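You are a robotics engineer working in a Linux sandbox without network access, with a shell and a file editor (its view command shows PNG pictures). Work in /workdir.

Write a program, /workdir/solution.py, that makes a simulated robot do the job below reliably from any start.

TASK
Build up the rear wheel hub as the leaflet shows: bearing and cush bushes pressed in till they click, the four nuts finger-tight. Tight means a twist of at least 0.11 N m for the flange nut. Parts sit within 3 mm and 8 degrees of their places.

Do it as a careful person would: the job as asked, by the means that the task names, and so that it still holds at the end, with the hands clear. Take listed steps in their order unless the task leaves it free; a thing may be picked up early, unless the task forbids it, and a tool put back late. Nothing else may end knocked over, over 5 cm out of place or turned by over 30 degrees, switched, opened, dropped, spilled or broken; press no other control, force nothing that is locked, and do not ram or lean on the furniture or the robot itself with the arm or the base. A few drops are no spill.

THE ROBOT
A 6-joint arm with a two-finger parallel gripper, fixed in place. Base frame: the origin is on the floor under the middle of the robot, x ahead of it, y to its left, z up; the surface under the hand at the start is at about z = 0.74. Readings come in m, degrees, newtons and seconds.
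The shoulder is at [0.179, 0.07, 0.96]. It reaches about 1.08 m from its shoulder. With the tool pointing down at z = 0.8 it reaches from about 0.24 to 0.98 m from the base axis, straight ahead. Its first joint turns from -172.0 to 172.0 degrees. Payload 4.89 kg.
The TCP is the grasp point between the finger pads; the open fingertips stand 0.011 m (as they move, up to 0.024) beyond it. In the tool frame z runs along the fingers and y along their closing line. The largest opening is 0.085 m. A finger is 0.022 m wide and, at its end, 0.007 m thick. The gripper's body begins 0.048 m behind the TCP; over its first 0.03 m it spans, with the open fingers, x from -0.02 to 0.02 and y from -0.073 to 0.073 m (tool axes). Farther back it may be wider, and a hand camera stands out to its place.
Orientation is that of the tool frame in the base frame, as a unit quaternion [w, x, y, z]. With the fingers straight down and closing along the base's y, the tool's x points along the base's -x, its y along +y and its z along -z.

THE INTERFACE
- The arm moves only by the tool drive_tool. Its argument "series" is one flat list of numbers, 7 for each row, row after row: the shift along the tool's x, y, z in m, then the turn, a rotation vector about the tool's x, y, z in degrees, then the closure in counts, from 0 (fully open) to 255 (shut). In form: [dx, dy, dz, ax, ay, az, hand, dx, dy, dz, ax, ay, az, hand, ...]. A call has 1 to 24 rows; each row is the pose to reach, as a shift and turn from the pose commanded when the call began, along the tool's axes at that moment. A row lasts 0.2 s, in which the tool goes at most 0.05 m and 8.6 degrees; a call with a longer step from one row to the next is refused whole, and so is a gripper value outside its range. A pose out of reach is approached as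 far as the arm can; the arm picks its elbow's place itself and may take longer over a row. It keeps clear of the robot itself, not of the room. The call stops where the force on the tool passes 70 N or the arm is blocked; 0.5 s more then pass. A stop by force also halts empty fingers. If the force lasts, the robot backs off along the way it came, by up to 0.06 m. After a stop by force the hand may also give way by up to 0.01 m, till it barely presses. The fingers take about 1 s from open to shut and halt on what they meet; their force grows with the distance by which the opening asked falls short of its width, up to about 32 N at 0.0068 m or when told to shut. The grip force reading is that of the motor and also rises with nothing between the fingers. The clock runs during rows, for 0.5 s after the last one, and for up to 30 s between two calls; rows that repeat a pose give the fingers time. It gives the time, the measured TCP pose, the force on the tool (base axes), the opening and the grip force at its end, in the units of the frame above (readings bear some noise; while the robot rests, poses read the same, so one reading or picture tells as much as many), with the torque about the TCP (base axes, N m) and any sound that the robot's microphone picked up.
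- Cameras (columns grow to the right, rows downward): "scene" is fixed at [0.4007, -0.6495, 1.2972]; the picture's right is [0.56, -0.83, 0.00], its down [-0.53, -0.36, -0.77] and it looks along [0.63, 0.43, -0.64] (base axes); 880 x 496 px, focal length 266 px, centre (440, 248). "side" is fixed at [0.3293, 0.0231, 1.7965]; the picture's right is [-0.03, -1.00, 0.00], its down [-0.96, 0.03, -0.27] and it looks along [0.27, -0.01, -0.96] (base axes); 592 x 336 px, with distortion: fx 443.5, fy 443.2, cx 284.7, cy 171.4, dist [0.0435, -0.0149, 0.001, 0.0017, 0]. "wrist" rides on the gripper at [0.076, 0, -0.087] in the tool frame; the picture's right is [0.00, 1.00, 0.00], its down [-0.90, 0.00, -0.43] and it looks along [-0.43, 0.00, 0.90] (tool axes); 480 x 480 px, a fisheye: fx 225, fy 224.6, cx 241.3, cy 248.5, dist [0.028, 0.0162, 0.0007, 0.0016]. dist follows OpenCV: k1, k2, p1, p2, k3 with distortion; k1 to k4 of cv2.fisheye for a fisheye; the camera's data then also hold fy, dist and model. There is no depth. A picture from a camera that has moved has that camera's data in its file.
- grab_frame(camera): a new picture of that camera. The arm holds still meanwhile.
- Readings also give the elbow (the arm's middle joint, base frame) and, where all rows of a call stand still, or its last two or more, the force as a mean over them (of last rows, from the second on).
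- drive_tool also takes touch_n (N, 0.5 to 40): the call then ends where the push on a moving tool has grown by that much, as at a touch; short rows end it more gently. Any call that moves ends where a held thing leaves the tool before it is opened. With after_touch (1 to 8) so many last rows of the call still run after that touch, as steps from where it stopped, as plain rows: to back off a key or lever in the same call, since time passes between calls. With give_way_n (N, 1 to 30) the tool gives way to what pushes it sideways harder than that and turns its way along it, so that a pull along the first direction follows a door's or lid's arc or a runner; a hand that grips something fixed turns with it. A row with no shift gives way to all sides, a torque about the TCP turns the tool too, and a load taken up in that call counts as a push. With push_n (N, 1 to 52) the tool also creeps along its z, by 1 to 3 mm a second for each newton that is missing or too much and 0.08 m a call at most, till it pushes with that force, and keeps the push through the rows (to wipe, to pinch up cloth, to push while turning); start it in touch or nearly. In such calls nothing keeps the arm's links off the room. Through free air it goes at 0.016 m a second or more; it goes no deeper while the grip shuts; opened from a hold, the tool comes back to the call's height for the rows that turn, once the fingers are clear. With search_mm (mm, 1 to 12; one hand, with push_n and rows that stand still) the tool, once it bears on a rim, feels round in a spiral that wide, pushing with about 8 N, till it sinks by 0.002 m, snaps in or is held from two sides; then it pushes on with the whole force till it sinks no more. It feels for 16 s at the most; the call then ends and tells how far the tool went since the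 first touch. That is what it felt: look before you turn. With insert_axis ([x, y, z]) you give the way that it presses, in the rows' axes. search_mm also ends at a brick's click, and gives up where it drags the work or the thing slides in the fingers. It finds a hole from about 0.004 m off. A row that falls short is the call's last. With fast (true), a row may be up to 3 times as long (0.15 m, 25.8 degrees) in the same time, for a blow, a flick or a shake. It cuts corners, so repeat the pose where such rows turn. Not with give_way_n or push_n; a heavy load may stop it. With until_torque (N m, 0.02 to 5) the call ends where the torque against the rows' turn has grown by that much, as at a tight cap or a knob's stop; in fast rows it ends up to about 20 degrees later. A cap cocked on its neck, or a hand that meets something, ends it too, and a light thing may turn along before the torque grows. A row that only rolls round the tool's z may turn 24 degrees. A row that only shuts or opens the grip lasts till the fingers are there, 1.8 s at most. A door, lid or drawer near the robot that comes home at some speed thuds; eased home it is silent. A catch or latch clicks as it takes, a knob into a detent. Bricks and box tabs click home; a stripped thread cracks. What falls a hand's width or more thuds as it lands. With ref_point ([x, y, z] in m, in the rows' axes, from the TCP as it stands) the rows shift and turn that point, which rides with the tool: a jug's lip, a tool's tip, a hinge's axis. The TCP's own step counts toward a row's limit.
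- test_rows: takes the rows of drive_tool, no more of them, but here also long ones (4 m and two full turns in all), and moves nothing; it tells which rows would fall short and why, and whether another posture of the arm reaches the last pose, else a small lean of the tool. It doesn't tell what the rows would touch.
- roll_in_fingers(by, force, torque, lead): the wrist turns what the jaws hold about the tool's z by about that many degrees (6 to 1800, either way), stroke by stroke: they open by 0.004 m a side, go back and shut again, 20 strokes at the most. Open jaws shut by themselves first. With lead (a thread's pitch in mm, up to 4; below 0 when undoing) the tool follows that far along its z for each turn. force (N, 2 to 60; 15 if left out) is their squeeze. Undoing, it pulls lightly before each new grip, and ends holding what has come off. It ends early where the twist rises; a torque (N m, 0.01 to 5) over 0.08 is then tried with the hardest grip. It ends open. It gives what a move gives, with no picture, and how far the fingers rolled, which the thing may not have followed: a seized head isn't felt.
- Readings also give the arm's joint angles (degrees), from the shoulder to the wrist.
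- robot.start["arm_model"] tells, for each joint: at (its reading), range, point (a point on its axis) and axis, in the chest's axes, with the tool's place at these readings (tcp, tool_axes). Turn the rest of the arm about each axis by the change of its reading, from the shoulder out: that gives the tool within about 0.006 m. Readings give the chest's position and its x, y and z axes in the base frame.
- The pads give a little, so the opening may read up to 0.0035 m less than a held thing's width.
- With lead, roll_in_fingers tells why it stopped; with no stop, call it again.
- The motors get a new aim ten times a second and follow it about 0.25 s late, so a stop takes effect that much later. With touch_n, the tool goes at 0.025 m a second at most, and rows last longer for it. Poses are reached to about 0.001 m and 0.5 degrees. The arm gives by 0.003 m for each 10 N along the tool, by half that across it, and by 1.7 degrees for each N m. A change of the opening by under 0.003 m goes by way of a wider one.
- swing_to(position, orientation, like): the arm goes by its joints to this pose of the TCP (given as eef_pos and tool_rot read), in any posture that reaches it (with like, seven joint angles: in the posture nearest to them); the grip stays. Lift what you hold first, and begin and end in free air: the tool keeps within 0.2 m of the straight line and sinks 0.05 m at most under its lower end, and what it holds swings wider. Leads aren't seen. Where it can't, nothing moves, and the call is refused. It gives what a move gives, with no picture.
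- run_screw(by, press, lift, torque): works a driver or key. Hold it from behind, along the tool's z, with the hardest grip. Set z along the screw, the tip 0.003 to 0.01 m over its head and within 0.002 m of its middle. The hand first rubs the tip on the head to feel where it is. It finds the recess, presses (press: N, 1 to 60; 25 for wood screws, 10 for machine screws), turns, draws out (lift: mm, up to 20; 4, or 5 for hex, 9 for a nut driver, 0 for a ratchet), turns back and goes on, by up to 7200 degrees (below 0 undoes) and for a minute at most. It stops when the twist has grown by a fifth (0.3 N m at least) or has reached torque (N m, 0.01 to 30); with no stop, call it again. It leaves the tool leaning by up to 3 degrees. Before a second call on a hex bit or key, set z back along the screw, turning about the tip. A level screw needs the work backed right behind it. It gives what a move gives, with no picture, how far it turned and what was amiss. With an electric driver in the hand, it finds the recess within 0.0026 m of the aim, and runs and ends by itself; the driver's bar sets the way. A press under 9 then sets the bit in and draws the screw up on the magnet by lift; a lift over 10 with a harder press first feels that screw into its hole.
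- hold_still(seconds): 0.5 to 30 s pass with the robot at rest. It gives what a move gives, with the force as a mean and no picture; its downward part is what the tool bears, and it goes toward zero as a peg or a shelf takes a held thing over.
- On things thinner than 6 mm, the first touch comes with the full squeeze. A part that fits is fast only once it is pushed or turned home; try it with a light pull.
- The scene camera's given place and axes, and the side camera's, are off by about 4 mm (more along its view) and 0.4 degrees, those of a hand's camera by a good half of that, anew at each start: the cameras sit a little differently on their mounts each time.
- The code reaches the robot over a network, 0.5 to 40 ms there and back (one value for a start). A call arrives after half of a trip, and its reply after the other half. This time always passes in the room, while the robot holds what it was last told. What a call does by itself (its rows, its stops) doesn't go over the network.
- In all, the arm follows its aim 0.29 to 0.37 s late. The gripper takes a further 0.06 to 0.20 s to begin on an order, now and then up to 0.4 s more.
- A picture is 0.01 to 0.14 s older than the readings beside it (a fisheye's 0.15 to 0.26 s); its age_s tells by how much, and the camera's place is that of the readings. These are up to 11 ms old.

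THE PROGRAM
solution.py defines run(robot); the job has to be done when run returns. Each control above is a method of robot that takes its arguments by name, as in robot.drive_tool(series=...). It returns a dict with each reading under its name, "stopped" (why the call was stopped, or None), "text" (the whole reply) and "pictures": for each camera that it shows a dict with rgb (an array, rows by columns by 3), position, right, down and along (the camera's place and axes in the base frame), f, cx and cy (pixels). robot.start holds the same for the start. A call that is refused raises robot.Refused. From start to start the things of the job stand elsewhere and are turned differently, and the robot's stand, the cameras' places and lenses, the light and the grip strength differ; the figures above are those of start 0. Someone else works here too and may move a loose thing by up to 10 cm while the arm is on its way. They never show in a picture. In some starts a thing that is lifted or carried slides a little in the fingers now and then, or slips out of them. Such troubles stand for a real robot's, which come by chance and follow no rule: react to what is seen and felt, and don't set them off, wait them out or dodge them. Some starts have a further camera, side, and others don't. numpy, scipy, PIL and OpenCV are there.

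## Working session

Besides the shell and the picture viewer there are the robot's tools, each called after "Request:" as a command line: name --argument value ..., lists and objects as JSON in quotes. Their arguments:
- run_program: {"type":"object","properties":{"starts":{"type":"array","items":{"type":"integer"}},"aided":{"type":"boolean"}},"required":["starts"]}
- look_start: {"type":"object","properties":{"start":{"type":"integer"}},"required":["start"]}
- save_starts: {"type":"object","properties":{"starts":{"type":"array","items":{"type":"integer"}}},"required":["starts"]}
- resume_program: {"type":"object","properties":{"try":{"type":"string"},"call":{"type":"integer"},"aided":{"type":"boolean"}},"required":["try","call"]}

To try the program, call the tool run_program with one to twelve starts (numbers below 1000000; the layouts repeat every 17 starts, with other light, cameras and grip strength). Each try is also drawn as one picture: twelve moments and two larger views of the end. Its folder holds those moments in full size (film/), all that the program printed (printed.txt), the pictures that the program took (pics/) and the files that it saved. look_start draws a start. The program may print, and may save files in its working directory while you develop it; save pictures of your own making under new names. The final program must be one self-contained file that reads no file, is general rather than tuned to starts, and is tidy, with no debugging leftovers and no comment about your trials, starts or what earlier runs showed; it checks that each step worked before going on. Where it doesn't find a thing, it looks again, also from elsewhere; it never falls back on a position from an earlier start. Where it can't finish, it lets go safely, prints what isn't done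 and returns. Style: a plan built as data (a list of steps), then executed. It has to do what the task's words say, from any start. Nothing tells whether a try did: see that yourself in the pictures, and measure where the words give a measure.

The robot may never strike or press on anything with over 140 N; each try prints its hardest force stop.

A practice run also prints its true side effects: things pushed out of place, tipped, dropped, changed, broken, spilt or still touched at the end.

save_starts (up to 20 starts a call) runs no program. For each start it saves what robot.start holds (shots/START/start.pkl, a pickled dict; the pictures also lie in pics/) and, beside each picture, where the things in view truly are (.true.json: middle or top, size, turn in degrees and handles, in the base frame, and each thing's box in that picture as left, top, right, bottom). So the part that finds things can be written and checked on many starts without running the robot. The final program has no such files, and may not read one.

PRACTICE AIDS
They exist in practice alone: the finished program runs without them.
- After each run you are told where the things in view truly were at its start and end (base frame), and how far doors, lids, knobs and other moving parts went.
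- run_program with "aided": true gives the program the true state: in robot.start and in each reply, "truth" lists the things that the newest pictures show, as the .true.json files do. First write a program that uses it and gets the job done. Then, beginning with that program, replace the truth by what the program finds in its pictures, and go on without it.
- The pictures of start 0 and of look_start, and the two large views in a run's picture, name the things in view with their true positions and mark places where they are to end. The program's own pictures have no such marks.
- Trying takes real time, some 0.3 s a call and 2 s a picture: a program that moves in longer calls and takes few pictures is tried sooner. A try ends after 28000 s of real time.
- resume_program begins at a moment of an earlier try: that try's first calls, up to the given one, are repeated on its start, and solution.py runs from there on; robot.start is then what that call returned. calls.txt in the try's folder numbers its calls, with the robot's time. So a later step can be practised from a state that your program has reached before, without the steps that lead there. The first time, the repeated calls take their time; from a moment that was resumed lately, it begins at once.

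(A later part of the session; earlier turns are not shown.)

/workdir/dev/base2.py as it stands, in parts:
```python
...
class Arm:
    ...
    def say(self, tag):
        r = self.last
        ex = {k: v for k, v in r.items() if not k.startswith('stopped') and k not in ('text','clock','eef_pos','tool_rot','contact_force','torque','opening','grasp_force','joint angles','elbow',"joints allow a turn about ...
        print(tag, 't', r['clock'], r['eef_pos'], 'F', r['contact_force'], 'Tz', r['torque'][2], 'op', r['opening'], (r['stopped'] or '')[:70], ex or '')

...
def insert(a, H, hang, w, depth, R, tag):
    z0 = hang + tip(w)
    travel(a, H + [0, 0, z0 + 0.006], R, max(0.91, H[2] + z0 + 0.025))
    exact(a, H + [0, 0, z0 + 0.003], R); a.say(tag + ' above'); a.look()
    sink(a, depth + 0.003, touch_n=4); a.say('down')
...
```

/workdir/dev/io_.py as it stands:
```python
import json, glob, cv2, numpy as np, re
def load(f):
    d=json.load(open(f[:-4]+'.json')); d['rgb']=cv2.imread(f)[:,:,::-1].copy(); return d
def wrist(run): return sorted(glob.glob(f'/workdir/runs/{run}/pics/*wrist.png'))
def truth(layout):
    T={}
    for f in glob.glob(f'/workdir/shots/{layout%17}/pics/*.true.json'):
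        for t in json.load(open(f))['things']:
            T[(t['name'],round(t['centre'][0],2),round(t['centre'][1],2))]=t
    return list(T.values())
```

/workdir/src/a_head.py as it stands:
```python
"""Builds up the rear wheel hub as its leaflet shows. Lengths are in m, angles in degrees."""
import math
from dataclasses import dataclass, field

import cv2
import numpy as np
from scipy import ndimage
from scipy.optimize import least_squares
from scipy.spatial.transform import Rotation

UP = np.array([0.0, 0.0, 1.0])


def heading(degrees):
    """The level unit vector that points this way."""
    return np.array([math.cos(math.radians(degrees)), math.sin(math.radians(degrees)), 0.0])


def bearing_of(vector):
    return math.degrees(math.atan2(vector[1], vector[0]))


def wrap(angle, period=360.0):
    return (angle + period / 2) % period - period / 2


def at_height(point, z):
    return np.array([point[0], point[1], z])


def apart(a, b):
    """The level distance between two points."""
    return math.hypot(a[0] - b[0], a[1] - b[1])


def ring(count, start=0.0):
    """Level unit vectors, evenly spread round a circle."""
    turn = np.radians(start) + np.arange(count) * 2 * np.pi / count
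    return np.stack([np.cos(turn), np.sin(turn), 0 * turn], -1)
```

View /workdir/v/a.png

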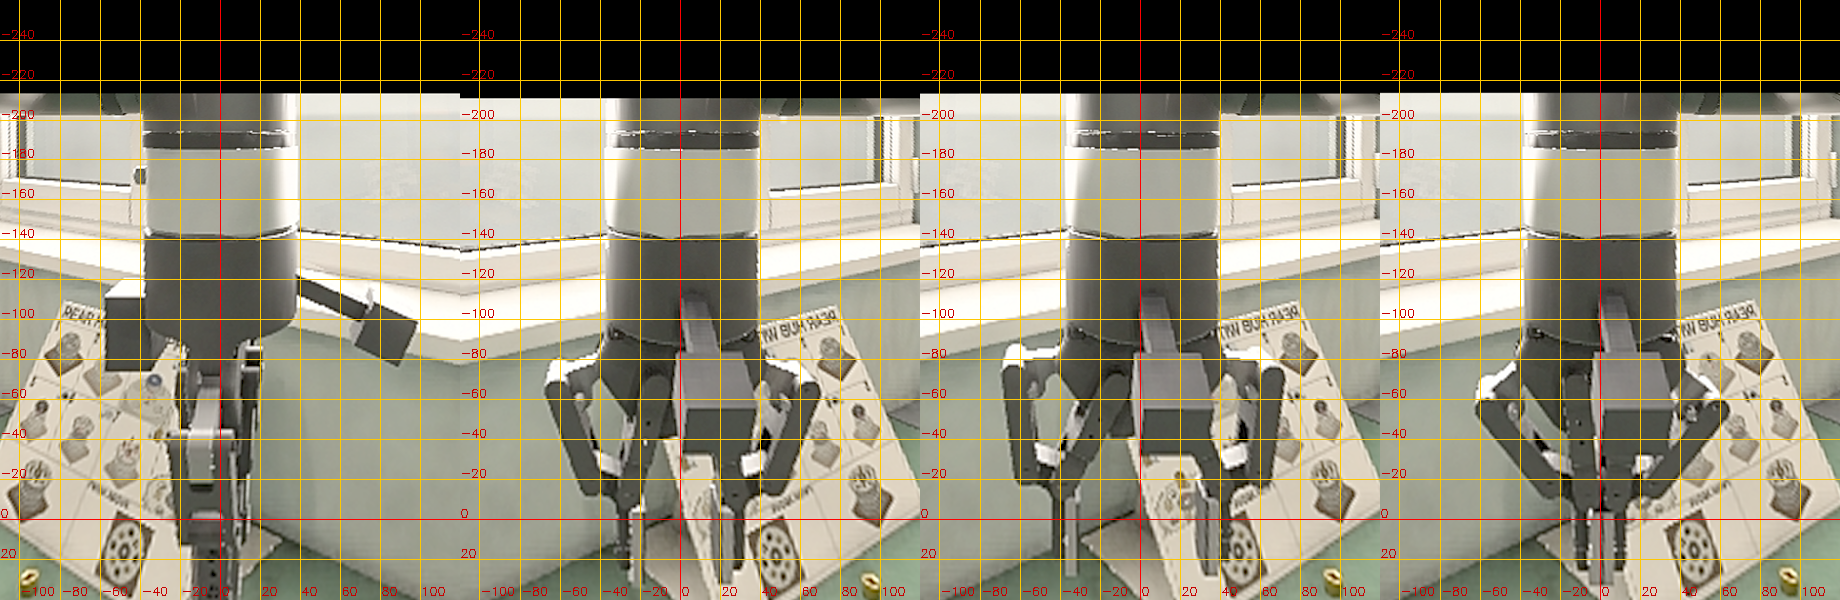

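```bash
cd /workdir && cat > src/b_shapes.py <<'EOF'

# ---------------------------------------------------------------- the parts and the hand


@dataclass(frozen=True)
class Kind:
    """A kind of part as it stands on the table; steps lists (radius, height) of its round outline."""
    name: str
    colour: str
    steps: tuple
    width: float    # between the pads
    depth: float    # of the fingertips under the top of what they hold

    @property
    def radius(self):
        return max(radius for radius, _ in self.steps)

    @property
    def height(self):
        return max(height for _, height in self.steps)

    def body(self):
        return np.concatenate([circle(height * UP, radius) for radius, height in self.steps])


TUBE = Kind("distance tube", "black", ((0.009, 0.0), (0.009, 0.045)), 0.018, 0.014)
BEARING = Kind("bearing", "blue", ((0.0185, 0.0), (0.0185, 0.012)), 0.037, 0.0065)
BUSH = Kind("cush bush", "black", ((0.011, 0.0), (0.011, 0.024)), 0.022, 0.012)
NUT = Kind("flange nut", "brass", ((0.009, 0.0), (0.009, 0.002), (0.0078, 0.012)), 0.015, 0.0065)
COLLAR = Kind("axle collar", "brass", ((0.01, 0.0), (0.01, 0.02)), 0.02, 0.01)
CARRIER = Kind("sprocket carrier", "black", ((0.054, 0.018), (0.054, 0.026), (0.022, 0.0375)), 0.044, 0.01)
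SPROCKET = Kind("sprocket", "bright", ((0.073, 0.0), (0.073, 0.006)), 0.0528, 0.007)
SMALL_KINDS = (TUBE, BEARING, BUSH, NUT, COLLAR)

# Holes as (radius of their ring, own radius, turn of the ring); a ring has four holes, or one in the middle.
HUB_HOLES = ((0.0, 0.01865, 0), (0.037, 0.01115, 0))
SPROCKET_HOLES = ((0.0, 0.0223, 0), (0.049, 0.0112, 0), (0.043, 0.0044, 45))
HUB_HEIGHT, HUB_RADIUS, HUB_FLANGE, BORE_DEPTH = 0.088, 0.055, 0.069, 0.012
POCKET_RING, STUD_RING, STUD_RADIUS, STUD_HEIGHT = 0.037, 0.043, 0.004, 0.0415
BOARD_HEIGHT = 0.014


def circle(centre, radius, count=40):
    return centre + radius * ring(count)


def hole_centres(holes, turn):
    """(centre, radius) of each hole of a pattern."""
    return [(spread * way, radius) for spread, radius, start in holes for way in ring(4 if spread else 1, turn + start)]


def fingertip(opening):
    """How far the fingertips stand beyond the TCP."""
    return math.sqrt(0.057 ** 2 - (opening / 2 - 0.006) ** 2) - 0.03275


def hand_pieces(opening):
    """The hand as convex clouds of points in the tool frame: the fingers first, then the rest."""
    def piece(near, far):
        """From one rectangle (x from, x to, y from, y to, z) to another."""
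        slices = np.linspace(near, far, 2 + int(abs(far[4] - near[4]) / 0.01))
        return np.array([(x, y, z) for x0, x1, y0, y1, z in slices
                         for x in np.linspace(x0, x1, 5) for y in np.linspace(y0, y1, 2 + int((y1 - y0) / 0.008))])

    tip, pad, elbow = fingertip(opening), opening / 2, 0.064 + 0.1 * opening
    finger = [piece((-0.011, 0.011, pad, pad + 0.0075, tip), (-0.012, 0.012, pad, pad + 0.013, tip - 0.036)),
              piece((-0.015, 0.015, pad, pad + 0.029, tip - 0.036), (-0.02, 0.02, 0.01, elbow, -0.058))]
    return finger + [points * [1, -1, 1] for points in finger] + [
        piece((-0.02, 0.02, -0.03, 0.03, -0.048), (-0.02, 0.02, -elbow, elbow, -0.058)),
        piece((-0.02, 0.02, -elbow, elbow, -0.058), (-0.02, 0.02, -elbow, elbow, -0.088)),
        piece((-0.059, -0.02, -0.02, 0.02, -0.076), (-0.059, -0.02, -0.02, 0.02, -0.115)),
        piece((0.062, 0.092, -0.017, 0.017, -0.076), (0.04, 0.1, -0.017, 0.017, -0.1)),
        np.concatenate([circle(z * UP, 0.04, 24) for z in np.linspace(-0.088, -0.19, 6)]),
        np.concatenate([circle(z * UP, 0.06, 24) for z in np.linspace(-0.2, -0.3, 5)])]


@dataclass
class Pose:
    """A pose of the TCP. yaw is the heading from the camera to the fingers; tilt leans the fingers that way."""
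    place: np.ndarray
    yaw: float
    tilt: float = 0.0

    @property
    def axes(self):
        return Rotation.from_euler("ZY", [self.yaw, 180 - self.tilt], degrees=True).as_matrix()

    def shifted(self, by):
        return Pose(self.place + by, self.yaw, self.tilt)

    def backed_off(self, by):
        return self.shifted(-by * self.axes[:, 2])

    def to_room(self, points):
        return self.place + points @ self.axes.T

    def way_to(self, goal, step, turn):
        """Poses on the straight way to the goal, at most this step and turn apart."""
        swing = math.hypot(goal.yaw - self.yaw, goal.tilt - self.tilt)
        count = max(1, math.ceil(np.linalg.norm(goal.place - self.place) / step), math.ceil(swing / turn))
        return [Pose(self.place + (goal.place - self.place) * part, self.yaw + (goal.yaw - self.yaw) * part,
                     self.tilt + (goal.tilt - self.tilt) * part) for part in np.arange(1, count + 1) / count]

EOF
cat > src/c_view.py <<'EOF'

# ---------------------------------------------------------------- seeing


class View:
    """A picture of the wrist's fisheye camera; mount is the error of its given place (shift, rotation vector)."""

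    def __init__(self, picture, pose, opening, mount):
        self.image = picture["rgb"].astype(np.float32)
        u, _, vt = np.linalg.svd(np.array([picture["right"], picture["down"], picture["along"]], float).T)
        self.given = np.array(picture["position"], float), u @ vt
        self.focal = np.array([picture["f"], picture["fy"]])
        self.centre = np.array([picture["cx"], picture["cy"]])
        self.dist = picture["dist"]
        self.pose = pose
        self.correct(mount)
        self.clear = self._clear_of_hand(opening)

    def correct(self, mount):
        place, axes = self.given
        self.place = place + axes @ mount[:3]
        self.axes = axes @ Rotation.from_rotvec(mount[3:]).as_matrix()

    def _clear_of_hand(self, opening):
        clear = np.zeros(self.image.shape[:2], np.uint8)
        cv2.circle(clear, tuple(int(c) for c in self.centre), 236, 1, -1)
        for points in hand_pieces(opening)[:6]:
            cv2.fillConvexPoly(clear, cv2.convexHull(self.project(self.pose.to_room(points)).astype(np.int32)), 0)
        return cv2.erode(clear, np.ones((7, 7))).astype(np.float32)

    @cached_property
    def tint(self):
        """Green less red and green less blue as shares of green, with the table's own as 1."""
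        red, green, blue = np.moveaxis(cv2.GaussianBlur(self.image, (0, 0), 0.6), -1, 0)
        tint = np.stack([green - red, green - blue], -1) / (green[..., None] + 8)
        table = (tint.min(-1) > 0.1) & (self.clear > 0)
        return tint / (np.median(tint[table], 0) if table.any() else 0.2)

    @cached_property
    def shade(self):
        """Brightness as a share of that of the table nearby."""
        table = (np.abs(self.tint - 1).max(-1) < 0.3) * self.clear
        green = self.image[..., 1]
        level = np.full_like(green, np.sum(green * table) / (np.sum(table) + 1))
        for size in (30, 10):
            weight = table * (green > 0.6 * level)
            level = (cv2.GaussianBlur(green * weight, (0, 0), size) + 0.01 * level) / (cv2.GaussianBlur(weight, (0, 0), size) + 0.01)
        return green / (level + 1)

    @cached_property
    def cover(self):
        """How far each pixel shows something else than the green table, from 0 to 1."""
        return 1 - np.clip(np.minimum((self.tint.min(-1) - 0.1) / 0.7, (self.shade - 0.25) / 0.55), 0, 1).astype(np.float32)

    def _stretch(self, angle):
        a, k = angle * angle, self.dist
        return 1 + a * (k[0] + a * (k[1] + a * (k[2] + a * k[3])))

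    def project(self, points):
        local = (np.asarray(points, float) - self.place) @ self.axes
        aside = np.hypot(local[..., 0], local[..., 1]) + 1e-12
        angle = np.arctan2(aside, local[..., 2])
        return local[..., :2] * (angle * self._stretch(angle) / aside)[..., None] * self.focal + self.centre

    def sample(self, image, points):
        """The values of one of this view's images at points in the room."""
        return values_at(image, self.project(points))

    def shows(self, points):
        return self.sample(self.clear, points) > 0.99


def values_at(image, pixels):
    grid = pixels.astype(np.float32).reshape(-1, pixels.shape[-2], 2)
    values = cv2.remap(image.astype(np.float32, copy=False), grid[..., 0], grid[..., 1], cv2.INTER_CUBIC)
    return values.reshape(pixels.shape[:-1] + image.shape[2:])


class Grid:
    """A level, square raster whose rows follow each other along the heading."""

    def __init__(self, centre, half, cell, turn=0.0):
        self.centre, self.cell, self.half = at_height(centre, 0), cell, round(half / cell)
        self.axes = np.array([heading(turn), heading(turn + 90)])
        self.shape = (2 * self.half + 1,) * 2

    def point(self, index, z):
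        return self.centre + (np.asarray(index) - self.half) * self.cell @ self.axes + z * UP

    def points(self, z):
        return self.point(np.moveaxis(np.indices(self.shape), 0, -1), z)

    def cells(self, points):
        index = np.rint((points - self.centre) @ self.axes.T / self.cell).astype(int) + self.half
        return tuple(np.moveaxis(np.clip(index, 0, 2 * self.half), -1, 0))


def match_holes(views, image_of, grid, z, holes, radius, turns):
    """Where a disc with these holes best matches the views: its middle, its turn and the likeness, up to 1."""
    points, local = grid.points(z), Grid((0, 0), radius, grid.cell, bearing_of(grid.axes[0])).points(0)
    disc = (np.linalg.norm(local, axis=-1) < radius).astype(np.float32)
    disc /= disc.sum()
    patterns = []
    for turn in turns:
        pattern = np.all([np.linalg.norm(local - centre, axis=-1) > size for centre, size in hole_centres(holes, turn)], 0)
        pattern = pattern - np.sum(pattern * disc)
        patterns.append((pattern * disc / np.sqrt(np.sum(pattern ** 2 * disc))).astype(np.float32))
    likeness = []
    for view in views:
        flat = view.sample(image_of(view), points)
        spread = np.sqrt(np.maximum(cv2.filter2D(flat * flat, -1, disc) - cv2.filter2D(flat, -1, disc) ** 2, 0) + 0.003)
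        weight = (cv2.filter2D(view.shows(points).astype(np.float32), -1, disc) > 0.85) / spread
        likeness.append([cv2.filter2D(flat, -1, pattern) * weight for pattern in patterns])
    if len(views) > 1:
        likeness = np.sort(ndimage.maximum_filter(np.array(likeness), size=(1, 1, 3, 3)), 0)[-2:]
    likeness = np.mean(likeness, 0)
    best = np.unravel_index(likeness.argmax(), likeness.shape)
    return grid.point(best[1:], z), turns[best[0]], likeness[best]


def brightness(view):
    return np.log(view.image.mean(-1) + 10)


def unlike_wood(view):
    return 2 * np.log((view.image[..., 2] + 12) / (view.image[..., 0] + 12))


class Outline:
    """Evenly spread marks on the outline of a convex cloud of pixels, which follow the cloud as it moves."""

    def __init__(self, pixels):
        corners = cv2.convexHull(pixels.astype(np.float32), returnPoints=False).ravel()
        following = np.roll(corners, -1)
        sides = pixels[following] - pixels[corners]
        lengths = np.linalg.norm(sides, axis=1) + 1e-9
        ends = np.cumsum(lengths)
        marks = np.linspace(0, ends[-1], int(np.clip(ends[-1] / 2.5, 12, 64)), endpoint=False) + 1e-6
        side = np.searchsorted(ends, marks)
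        self.first, self.second = corners[side], following[side]
        self.part = (1 - (ends[side] - marks) / lengths[side])[:, None]
        self.normals = sides[side] @ [[0, -1], [1, 0]] / lengths[side, None]
        self.normals *= np.sign(np.sum(self.normals * (self.marks(pixels) - pixels.mean(0))))

    def marks(self, pixels):
        return pixels[self.first] * (1 - self.part) + pixels[self.second] * self.part

    def edges(self, view, pixels, reach, against_table):
        """The strongest edge within reach of each mark, and whether there is one; None where the hand is in the way."""
        offsets = np.arange(-reach - 1.5, reach + 1.6, 0.25)
        marks = self.marks(pixels)
        lines = marks[:, None] + offsets[:, None] * self.normals[:, None]
        if against_table:
            slope = -ndimage.gaussian_filter1d(values_at(view.cover, lines), 3, axis=1, order=1) * 4
        else:
            colours = np.sqrt(values_at(view.image, lines).clip(0)) / 4
            slope = np.linalg.norm(ndimage.gaussian_filter1d(colours, 2.5, axis=1, order=1), axis=2) * 4
        each, best = np.arange(len(marks)), slope[:, 6:-6].argmax(1) + 6
        before, peak, after = (slope[each, best + shift] for shift in (-1, 0, 1))
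        offset = offsets[best] + 0.125 * (before - after) / np.minimum(before - 2 * peak + after, -1e-9)
        seen = values_at(view.clear, marks) > 0.99
        return marks + offset[:, None] * self.normals, seen & (peak >= np.maximum(before, after)) & (peak > 0.06), seen


@dataclass
class Fit:
    values: np.ndarray
    support: float    # the share of the outline in view that lies on an edge
    error: float      # in pixels


def fit_outlines(views, clouds, guess, scale, reaches=(5, 2.5, 1.5), against_table=False):
    """Fits values so that the outlines of clouds(view, values), in pixels, lie on edges; scale is their likely error."""
    guess, scale = np.array(guess, float), np.array(scale, float)
    steps = np.zeros(len(guess))
    for reach in reaches:
        found = []
        for view in views:
            outlines = [(Outline(pixels), pixels) for pixels in clouds(view, guess + steps * scale)]
            found.append([(outline, *outline.edges(view, pixels, reach, against_table)) for outline, pixels in outlines])

        def misfit(trial):
            return np.concatenate([np.sum((outline.marks(pixels) - edges) * outline.normals, 1)[good]
                                   for view, sets in zip(views, found)
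                                   for pixels, (outline, edges, good, _) in zip(clouds(view, guess + trial * scale), sets)]
                                  + [0.05 * trial])

        solved = least_squares(misfit, steps, loss="soft_l1", f_scale=0.25, diff_step=None, max_nfev=8)
        steps = solved.x
    misses = np.abs(solved.fun[:-len(guess)])
    in_view = sum(seen.sum() for sets in found for *_, seen in sets)
    return Fit(guess + steps * scale, np.sum(misses < 0.9) / max(in_view, 8), np.mean(misses) if len(misses) else math.inf)

EOF
sed -i 's/^from dataclasses import dataclass, field/from dataclasses import dataclass, field\nfrom functools import cached_property/' src/a_head.py
cat >> dev/io_.py <<'EOF'
def lib(*parts):
    import types,sys
    src=''.join(open(f).read() for f in sorted(glob.glob('/workdir/src/[a-y]_*.py')) if not parts or f.split('/')[-1][0] in parts)
    m=types.ModuleType('lib'); sys.modules['lib']=m; exec(compile(src,'lib','exec'),m.__dict__); return m
def view(L,f,opening=0.085,mount=np.zeros(6)):
    import math
    d=load(f)
    A=np.array([d['right'],d['down'],d['along']]).T
    c,s=math.cos(math.radians(25.5)),math.sin(math.radians(25.5))
    B=np.array([[0,1,0],[-c,0,-s],[-s,0,c]]).T
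    R=A@B.T
    p=np.array(d['position'])-R@np.array([0.076,0,-0.087])
    yaw=math.degrees(math.atan2(-R[0,1],R[1,1])); tilt=math.degrees(math.asin(R[:,2]@L.heading(yaw)))
    return L.View(d,L.Pose(p,yaw,tilt),opening,np.array(mount))
HUBS={0:(0.66,0.03,0),1:(0.487,-0.52,-45),2:(0.81,-0.026,0),3:(0.523,-0.481,-45),4:(0.411,-0.59,-45),5:(0.559,-0.449,-45),6:(0.453,-0.557,-45),7:(0.454,-0.557,-45),8:(0.523,-0.56,-45),9:(0.66,-0.071,0),10:(0.454,-0.632,-45),11:(0.695,0.313,45),12:(0.815,0.025,0),13:(0.556,-0.521,-45),14:(0.526,-0.488,-45),15:(0.562,-0.521,-45),16:(0.478,0.451,50)}
np.set_printoptions(precision=4, suppress=True, linewidth=170)
EOF
cat > dev/t4.py <<'EOF'
import sys,time; sys.path.insert(0,'dev')
from io_ import *
L=lib('a','b','c')
ims=[]
for f,op in (('runs/017_start17/pics/008_wrist.png',0.085),('runs/017_start28/pics/003_wrist.png',0.085),('runs/012_start0/pics/229_wrist.png',0.015),('runs/012_start0/pics/205_wrist.png',0.053),('runs/012_start0/pics/056_wrist.png',0.0),('runs/012_start0/pics/218_wrist.png',0.062)):
    t0=time.time(); v=view(L,f,op); t1=time.time(); c=v.cover; print(t1-t0,time.time()-t1)
    I=v.image[...,::-1].astype(np.uint8).copy()
    cs,_=cv2.findContours(v.clear.astype(np.uint8),cv2.RETR_LIST,cv2.CHAIN_APPROX_NONE); cv2.drawContours(I,cs,-1,(0,0,255),1)
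    ims.append(np.vstack([I[:400],cv2.cvtColor((c*255).astype(np.uint8),cv2.COLOR_GRAY2BGR)[:400]]))
cv2.imwrite('v/a.png',np.vstack([np.hstack(ims[:3]),np.hstack(ims[3:])]))
# calibration on run 005
V=[view(L,f) for f in wrist('005_start0')[1:9]]
for v in V[:3]:
    print(L.match_holes([v],L.brightness,L.Grid((0.655,0.025),0.08,0.001),0.828,L.HUB_HOLES,0.053,np.arange(0,90,3)))
def clouds(view,x):
    view.correct(x[4:])
    return [view.project(L.circle(x[:3]+c,r)) for c,r in L.hole_centres(L.HUB_HOLES,x[3])]
t0=time.time()
F=L.fit_outlines(V,clouds,[0.658,0.03,0.828,1,0,0,0,0,0,0],[0.002,0.002,0.002,2]+[0.002]*3+[0.005]*3)
print(F.values[:4],F.values[4:7]*1000,np.degrees(F.values[7:]),F.support,F.error,time.time()-t0)
EOF
python3 dev/t4.py
```

```text
0.042394161224365234 0.19351959228515625
0.042807579040527344 0.15740442276000977
0.03396320343017578 0.15236854553222656
0.03616452217102051 0.14378976821899414
0.034287214279174805 0.1541602611541748
0.03557944297790527 0.14505338668823242
(array([0.66 , 0.029, 0.828]), np.int64(0), np.float32(0.84969944))
(array([0.661, 0.029, 0.828]), np.int64(0), np.float32(0.8757157))
(array([0.661, 0.03 , 0.828]), np.int64(0), np.float32(0.8921248))
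[ 0.6597  0.0299  0.8275 -0.2367] [ 0.6178 -1.3912  2.3292] [-0.3543  0.1988  0.4151] 0.994148244473342 0.23009850171870236 1.5910346508026123
```

View /workdir/v/a.png

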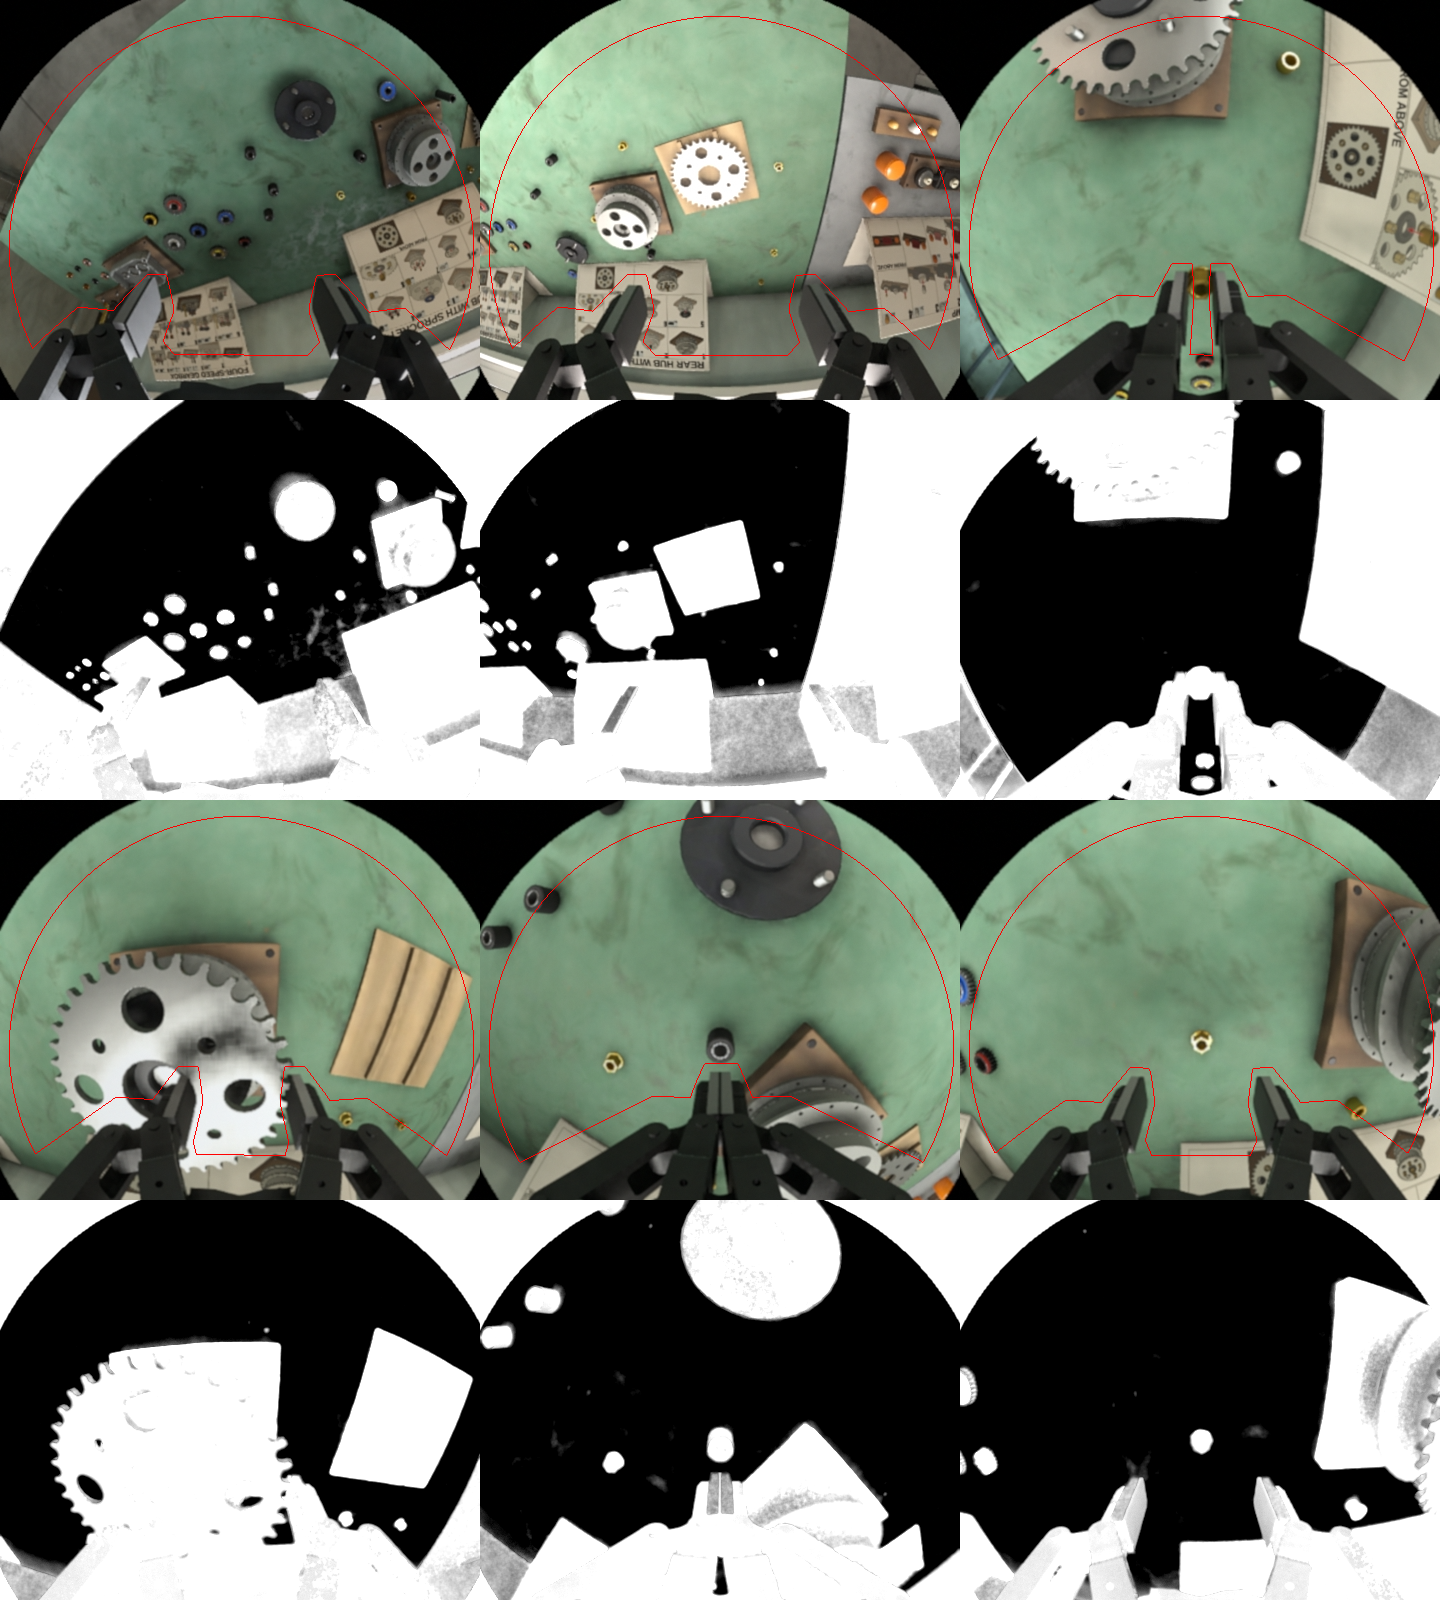

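```bash
cd /workdir && ls . src dev && cat src/a_head.py src/b_shapes.py
```

```text
.:
dev
pics
runs
shots
show_start.py
solution.py
src
start0
v

dev:
base.py
base2.py
fix0.npy
fix0b.npy
io_.py
m1.py
m2.py
sheet.py
t1.py
t2.py
t3.py
t4.py
vis0.py

src:
a_head.py
b_shapes.py
c_view.py
"""Builds up the rear wheel hub as its leaflet shows. Lengths are in m, angles in degrees."""
import math
from dataclasses import dataclass, field
from functools import cached_property

import cv2
import numpy as np
from scipy import ndimage
from scipy.optimize import least_squares
from scipy.spatial.transform import Rotation

UP = np.array([0.0, 0.0, 1.0])


def heading(degrees):
    """The level unit vector that points this way."""
    return np.array([math.cos(math.radians(degrees)), math.sin(math.radians(degrees)), 0.0])


def bearing_of(vector):
    return math.degrees(math.atan2(vector[1], vector[0]))


def wrap(angle, period=360.0):
    return (angle + period / 2) % period - period / 2


def at_height(point, z):
    return np.array([point[0], point[1], z])


def apart(a, b):
    """The level distance between two points."""
    return math.hypot(a[0] - b[0], a[1] - b[1])


def ring(count, start=0.0):
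    """Level unit vectors, evenly spread round a circle."""
    turn = np.radians(start) + np.arange(count) * 2 * np.pi / count
    return np.stack([np.cos(turn), np.sin(turn), 0 * turn], -1)


# ---------------------------------------------------------------- the parts and the hand


@dataclass(frozen=True)
class Kind:
    """A kind of part as it stands on the table; steps lists (radius, height) of its round outline."""
    name: str
    colour: str
    steps: tuple
    width: float    # between the pads
    depth: float    # of the fingertips under the top of what they hold

    @property
    def radius(self):
        return max(radius for radius, _ in self.steps)

    @property
    def height(self):
        return max(height for _, height in self.steps)

    def body(self):
        return np.concatenate([circle(height * UP, radius) for radius, height in self.steps])


TUBE = Kind("distance tube", "black", ((0.009, 0.0), (0.009, 0.045)), 0.018, 0.014)
BEARING = Kind("bearing", "blue", ((0.0185, 0.0), (0.0185, 0.012)), 0.037, 0.0065)
BUSH = Kind("cush bush", "black", ((0.011, 0.0), (0.011, 0.024)), 0.022, 0.012)
NUT = Kind("flange nut", "brass", ((0.009, 0.0), (0.009, 0.002), (0.0078, 0.012)), 0.015, 0.0065)
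COLLAR = Kind("axle collar", "brass", ((0.01, 0.0), (0.01, 0.02)), 0.02, 0.01)
CARRIER = Kind("sprocket carrier", "black", ((0.054, 0.018), (0.054, 0.026), (0.022, 0.0375)), 0.044, 0.01)
SPROCKET = Kind("sprocket", "bright", ((0.073, 0.0), (0.073, 0.006)), 0.0528, 0.007)
SMALL_KINDS = (TUBE, BEARING, BUSH, NUT, COLLAR)

# Holes as (radius of their ring, own radius, turn of the ring); a ring has four holes, or one in the middle.
HUB_HOLES = ((0.0, 0.01865, 0), (0.037, 0.01115, 0))
SPROCKET_HOLES = ((0.0, 0.0223, 0), (0.049, 0.0112, 0), (0.043, 0.0044, 45))
HUB_HEIGHT, HUB_RADIUS, HUB_FLANGE, BORE_DEPTH = 0.088, 0.055, 0.069, 0.012
POCKET_RING, STUD_RING, STUD_RADIUS, STUD_HEIGHT = 0.037, 0.043, 0.004, 0.0415
BOARD_HEIGHT = 0.014


def circle(centre, radius, count=40):
    return centre + radius * ring(count)


def hole_centres(holes, turn):
    """(centre, radius) of each hole of a pattern."""
    return [(spread * way, radius) for spread, radius, start in holes for way in ring(4 if spread else 1, turn + start)]


def fingertip(opening):
    """How far the fingertips stand beyond the TCP."""
    return math.sqrt(0.057 ** 2 - (opening / 2 - 0.006) ** 2) - 0.03275


def hand_pieces(opening):
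    """The hand as convex clouds of points in the tool frame: the fingers first, then the rest."""
    def piece(near, far):
        """From one rectangle (x from, x to, y from, y to, z) to another."""
        slices = np.linspace(near, far, 2 + int(abs(far[4] - near[4]) / 0.01))
        return np.array([(x, y, z) for x0, x1, y0, y1, z in slices
                         for x in np.linspace(x0, x1, 5) for y in np.linspace(y0, y1, 2 + int((y1 - y0) / 0.008))])

    tip, pad, elbow = fingertip(opening), opening / 2, 0.064 + 0.1 * opening
    finger = [piece((-0.011, 0.011, pad, pad + 0.0075, tip), (-0.012, 0.012, pad, pad + 0.013, tip - 0.036)),
              piece((-0.015, 0.015, pad, pad + 0.029, tip - 0.036), (-0.02, 0.02, 0.01, elbow, -0.058))]
    return finger + [points * [1, -1, 1] for points in finger] + [
        piece((-0.02, 0.02, -0.03, 0.03, -0.048), (-0.02, 0.02, -elbow, elbow, -0.058)),
        piece((-0.02, 0.02, -elbow, elbow, -0.058), (-0.02, 0.02, -elbow, elbow, -0.088)),
        piece((-0.059, -0.02, -0.02, 0.02, -0.076), (-0.059, -0.02, -0.02, 0.02, -0.115)),
        piece((0.062, 0.092, -0.017, 0.017, -0.076), (0.04, 0.1, -0.017, 0.017, -0.1)),
        np.concatenate([circle(z * UP, 0.04, 24) for z in np.linspace(-0.088, -0.19, 6)]),
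        np.concatenate([circle(z * UP, 0.06, 24) for z in np.linspace(-0.2, -0.3, 5)])]


@dataclass
class Pose:
    """A pose of the TCP. yaw is the heading from the camera to the fingers; tilt leans the fingers that way."""
    place: np.ndarray
    yaw: float
    tilt: float = 0.0

    @property
    def axes(self):
        return Rotation.from_euler("ZY", [self.yaw, 180 - self.tilt], degrees=True).as_matrix()

    def shifted(self, by):
        return Pose(self.place + by, self.yaw, self.tilt)

    def backed_off(self, by):
        return self.shifted(-by * self.axes[:, 2])

    def to_room(self, points):
        return self.place + points @ self.axes.T

    def way_to(self, goal, step, turn):
        """Poses on the straight way to the goal, at most this step and turn apart."""
        swing = math.hypot(goal.yaw - self.yaw, goal.tilt - self.tilt)
        count = max(1, math.ceil(np.linalg.norm(goal.place - self.place) / step), math.ceil(swing / turn))
        return [Pose(self.place + (goal.place - self.place) * part, self.yaw + (goal.yaw - self.yaw) * part,
                     self.tilt + (goal.tilt - self.tilt) * part) for part in np.arange(1, count + 1) / count]
```

```bash
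cd /workdir && cat src/c_view.py
```

```text
# ---------------------------------------------------------------- seeing


class View:
    """A picture of the wrist's fisheye camera; mount is the error of its given place (shift, rotation vector)."""

    def __init__(self, picture, pose, opening, mount):
        self.image = picture["rgb"].astype(np.float32)
        u, _, vt = np.linalg.svd(np.array([picture["right"], picture["down"], picture["along"]], float).T)
        self.given = np.array(picture["position"], float), u @ vt
        self.focal = np.array([picture["f"], picture["fy"]])
        self.centre = np.array([picture["cx"], picture["cy"]])
        self.dist = picture["dist"]
        self.pose = pose
        self.correct(mount)
        self.clear = self._clear_of_hand(opening)

    def correct(self, mount):
        place, axes = self.given
        self.place = place + axes @ mount[:3]
        self.axes = axes @ Rotation.from_rotvec(mount[3:]).as_matrix()

    def _clear_of_hand(self, opening):
        clear = np.zeros(self.image.shape[:2], np.uint8)
        cv2.circle(clear, tuple(int(c) for c in self.centre), 236, 1, -1)
        for points in hand_pieces(opening)[:6]:
            cv2.fillConvexPoly(clear, cv2.convexHull(self.project(self.pose.to_room(points)).astype(np.int32)), 0)
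        return cv2.erode(clear, np.ones((7, 7))).astype(np.float32)

    @cached_property
    def tint(self):
        """Green less red and green less blue as shares of green, with the table's own as 1."""
        red, green, blue = np.moveaxis(cv2.GaussianBlur(self.image, (0, 0), 0.6), -1, 0)
        tint = np.stack([green - red, green - blue], -1) / (green[..., None] + 8)
        table = (tint.min(-1) > 0.1) & (self.clear > 0)
        return tint / (np.median(tint[table], 0) if table.any() else 0.2)

    @cached_property
    def shade(self):
        """Brightness as a share of that of the table nearby."""
        table = (np.abs(self.tint - 1).max(-1) < 0.3) * self.clear
        green = self.image[..., 1]
        level = np.full_like(green, np.sum(green * table) / (np.sum(table) + 1))
        for size in (30, 10):
            weight = table * (green > 0.6 * level)
            level = (cv2.GaussianBlur(green * weight, (0, 0), size) + 0.01 * level) / (cv2.GaussianBlur(weight, (0, 0), size) + 0.01)
        return green / (level + 1)

    @cached_property
    def cover(self):
        """How far each pixel shows something else than the green table, from 0 to 1."""
        return 1 - np.clip(np.minimum((self.tint.min(-1) - 0.1) / 0.7, (self.shade - 0.25) / 0.55), 0, 1).astype(np.float32)

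    def _stretch(self, angle):
        a, k = angle * angle, self.dist
        return 1 + a * (k[0] + a * (k[1] + a * (k[2] + a * k[3])))

    def project(self, points):
        local = (np.asarray(points, float) - self.place) @ self.axes
        aside = np.hypot(local[..., 0], local[..., 1]) + 1e-12
        angle = np.arctan2(aside, local[..., 2])
        return local[..., :2] * (angle * self._stretch(angle) / aside)[..., None] * self.focal + self.centre

    def sample(self, image, points):
        """The values of one of this view's images at points in the room."""
        return values_at(image, self.project(points))

    def shows(self, points):
        return self.sample(self.clear, points) > 0.99


def values_at(image, pixels):
    grid = pixels.astype(np.float32).reshape(-1, pixels.shape[-2], 2)
    values = cv2.remap(image.astype(np.float32, copy=False), grid[..., 0], grid[..., 1], cv2.INTER_CUBIC)
    return values.reshape(pixels.shape[:-1] + image.shape[2:])


class Grid:
    """A level, square raster whose rows follow each other along the heading."""

    def __init__(self, centre, half, cell, turn=0.0):
        self.centre, self.cell, self.half = at_height(centre, 0), cell, round(half / cell)
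        self.axes = np.array([heading(turn), heading(turn + 90)])
        self.shape = (2 * self.half + 1,) * 2

    def point(self, index, z):
        return self.centre + (np.asarray(index) - self.half) * self.cell @ self.axes + z * UP

    def points(self, z):
        return self.point(np.moveaxis(np.indices(self.shape), 0, -1), z)

    def cells(self, points):
        index = np.rint((points - self.centre) @ self.axes.T / self.cell).astype(int) + self.half
        return tuple(np.moveaxis(np.clip(index, 0, 2 * self.half), -1, 0))


def match_holes(views, image_of, grid, z, holes, radius, turns):
    """Where a disc with these holes best matches the views: its middle, its turn and the likeness, up to 1."""
    points, local = grid.points(z), Grid((0, 0), radius, grid.cell, bearing_of(grid.axes[0])).points(0)
    disc = (np.linalg.norm(local, axis=-1) < radius).astype(np.float32)
    disc /= disc.sum()
    patterns = []
    for turn in turns:
        pattern = np.all([np.linalg.norm(local - centre, axis=-1) > size for centre, size in hole_centres(holes, turn)], 0)
        pattern = pattern - np.sum(pattern * disc)
        patterns.append((pattern * disc / np.sqrt(np.sum(pattern ** 2 * disc))).astype(np.float32))
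    likeness = []
    for view in views:
        flat = view.sample(image_of(view), points)
        spread = np.sqrt(np.maximum(cv2.filter2D(flat * flat, -1, disc) - cv2.filter2D(flat, -1, disc) ** 2, 0) + 0.003)
        weight = (cv2.filter2D(view.shows(points).astype(np.float32), -1, disc) > 0.85) / spread
        likeness.append([cv2.filter2D(flat, -1, pattern) * weight for pattern in patterns])
    if len(views) > 1:
        likeness = np.sort(ndimage.maximum_filter(np.array(likeness), size=(1, 1, 3, 3)), 0)[-2:]
    likeness = np.mean(likeness, 0)
    best = np.unravel_index(likeness.argmax(), likeness.shape)
    return grid.point(best[1:], z), turns[best[0]], likeness[best]


def brightness(view):
    return np.log(view.image.mean(-1) + 10)


def unlike_wood(view):
    return 2 * np.log((view.image[..., 2] + 12) / (view.image[..., 0] + 12))


class Outline:
    """Evenly spread marks on the outline of a convex cloud of pixels, which follow the cloud as it moves."""

    def __init__(self, pixels):
        corners = cv2.convexHull(pixels.astype(np.float32), returnPoints=False).ravel()
        following = np.roll(corners, -1)
        sides = pixels[following] - pixels[corners]
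        lengths = np.linalg.norm(sides, axis=1) + 1e-9
        ends = np.cumsum(lengths)
        marks = np.linspace(0, ends[-1], int(np.clip(ends[-1] / 2.5, 12, 64)), endpoint=False) + 1e-6
        side = np.searchsorted(ends, marks)
        self.first, self.second = corners[side], following[side]
        self.part = (1 - (ends[side] - marks) / lengths[side])[:, None]
        self.normals = sides[side] @ [[0, -1], [1, 0]] / lengths[side, None]
        self.normals *= np.sign(np.sum(self.normals * (self.marks(pixels) - pixels.mean(0))))

    def marks(self, pixels):
        return pixels[self.first] * (1 - self.part) + pixels[self.second] * self.part

    def edges(self, view, pixels, reach, against_table):
        """The strongest edge within reach of each mark, and whether there is one; None where the hand is in the way."""
        offsets = np.arange(-reach - 1.5, reach + 1.6, 0.25)
        marks = self.marks(pixels)
        lines = marks[:, None] + offsets[:, None] * self.normals[:, None]
        if against_table:
            slope = -ndimage.gaussian_filter1d(values_at(view.cover, lines), 3, axis=1, order=1) * 4
        else:
            colours = np.sqrt(values_at(view.image, lines).clip(0)) / 4
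            slope = np.linalg.norm(ndimage.gaussian_filter1d(colours, 2.5, axis=1, order=1), axis=2) * 4
        each, best = np.arange(len(marks)), slope[:, 6:-6].argmax(1) + 6
        before, peak, after = (slope[each, best + shift] for shift in (-1, 0, 1))
        offset = offsets[best] + 0.125 * (before - after) / np.minimum(before - 2 * peak + after, -1e-9)
        seen = values_at(view.clear, marks) > 0.99
        return marks + offset[:, None] * self.normals, seen & (peak >= np.maximum(before, after)) & (peak > 0.06), seen


@dataclass
class Fit:
    values: np.ndarray
    support: float    # the share of the outline in view that lies on an edge
    error: float      # in pixels


def fit_outlines(views, clouds, guess, scale, reaches=(5, 2.5, 1.5), against_table=False):
    """Fits values so that the outlines of clouds(view, values), in pixels, lie on edges; scale is their likely error."""
    guess, scale = np.array(guess, float), np.array(scale, float)
    steps = np.zeros(len(guess))
    for reach in reaches:
        found = []
        for view in views:
            outlines = [(Outline(pixels), pixels) for pixels in clouds(view, guess + steps * scale)]
            found.append([(outline, *outline.edges(view, pixels, reach, against_table)) for outline, pixels in outlines])

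        def misfit(trial):
            return np.concatenate([np.sum((outline.marks(pixels) - edges) * outline.normals, 1)[good]
                                   for view, sets in zip(views, found)
                                   for pixels, (outline, edges, good, _) in zip(clouds(view, guess + trial * scale), sets)]
                                  + [0.05 * trial])

        solved = least_squares(misfit, steps, loss="soft_l1", f_scale=0.25, diff_step=None, max_nfev=8)
        steps = solved.x
    misses = np.abs(solved.fun[:-len(guess)])
    in_view = sum(seen.sum() for sets in found for *_, seen in sets)
    return Fit(guess + steps * scale, np.sum(misses < 0.9) / max(in_view, 8), np.mean(misses) if len(misses) else math.inf)
```

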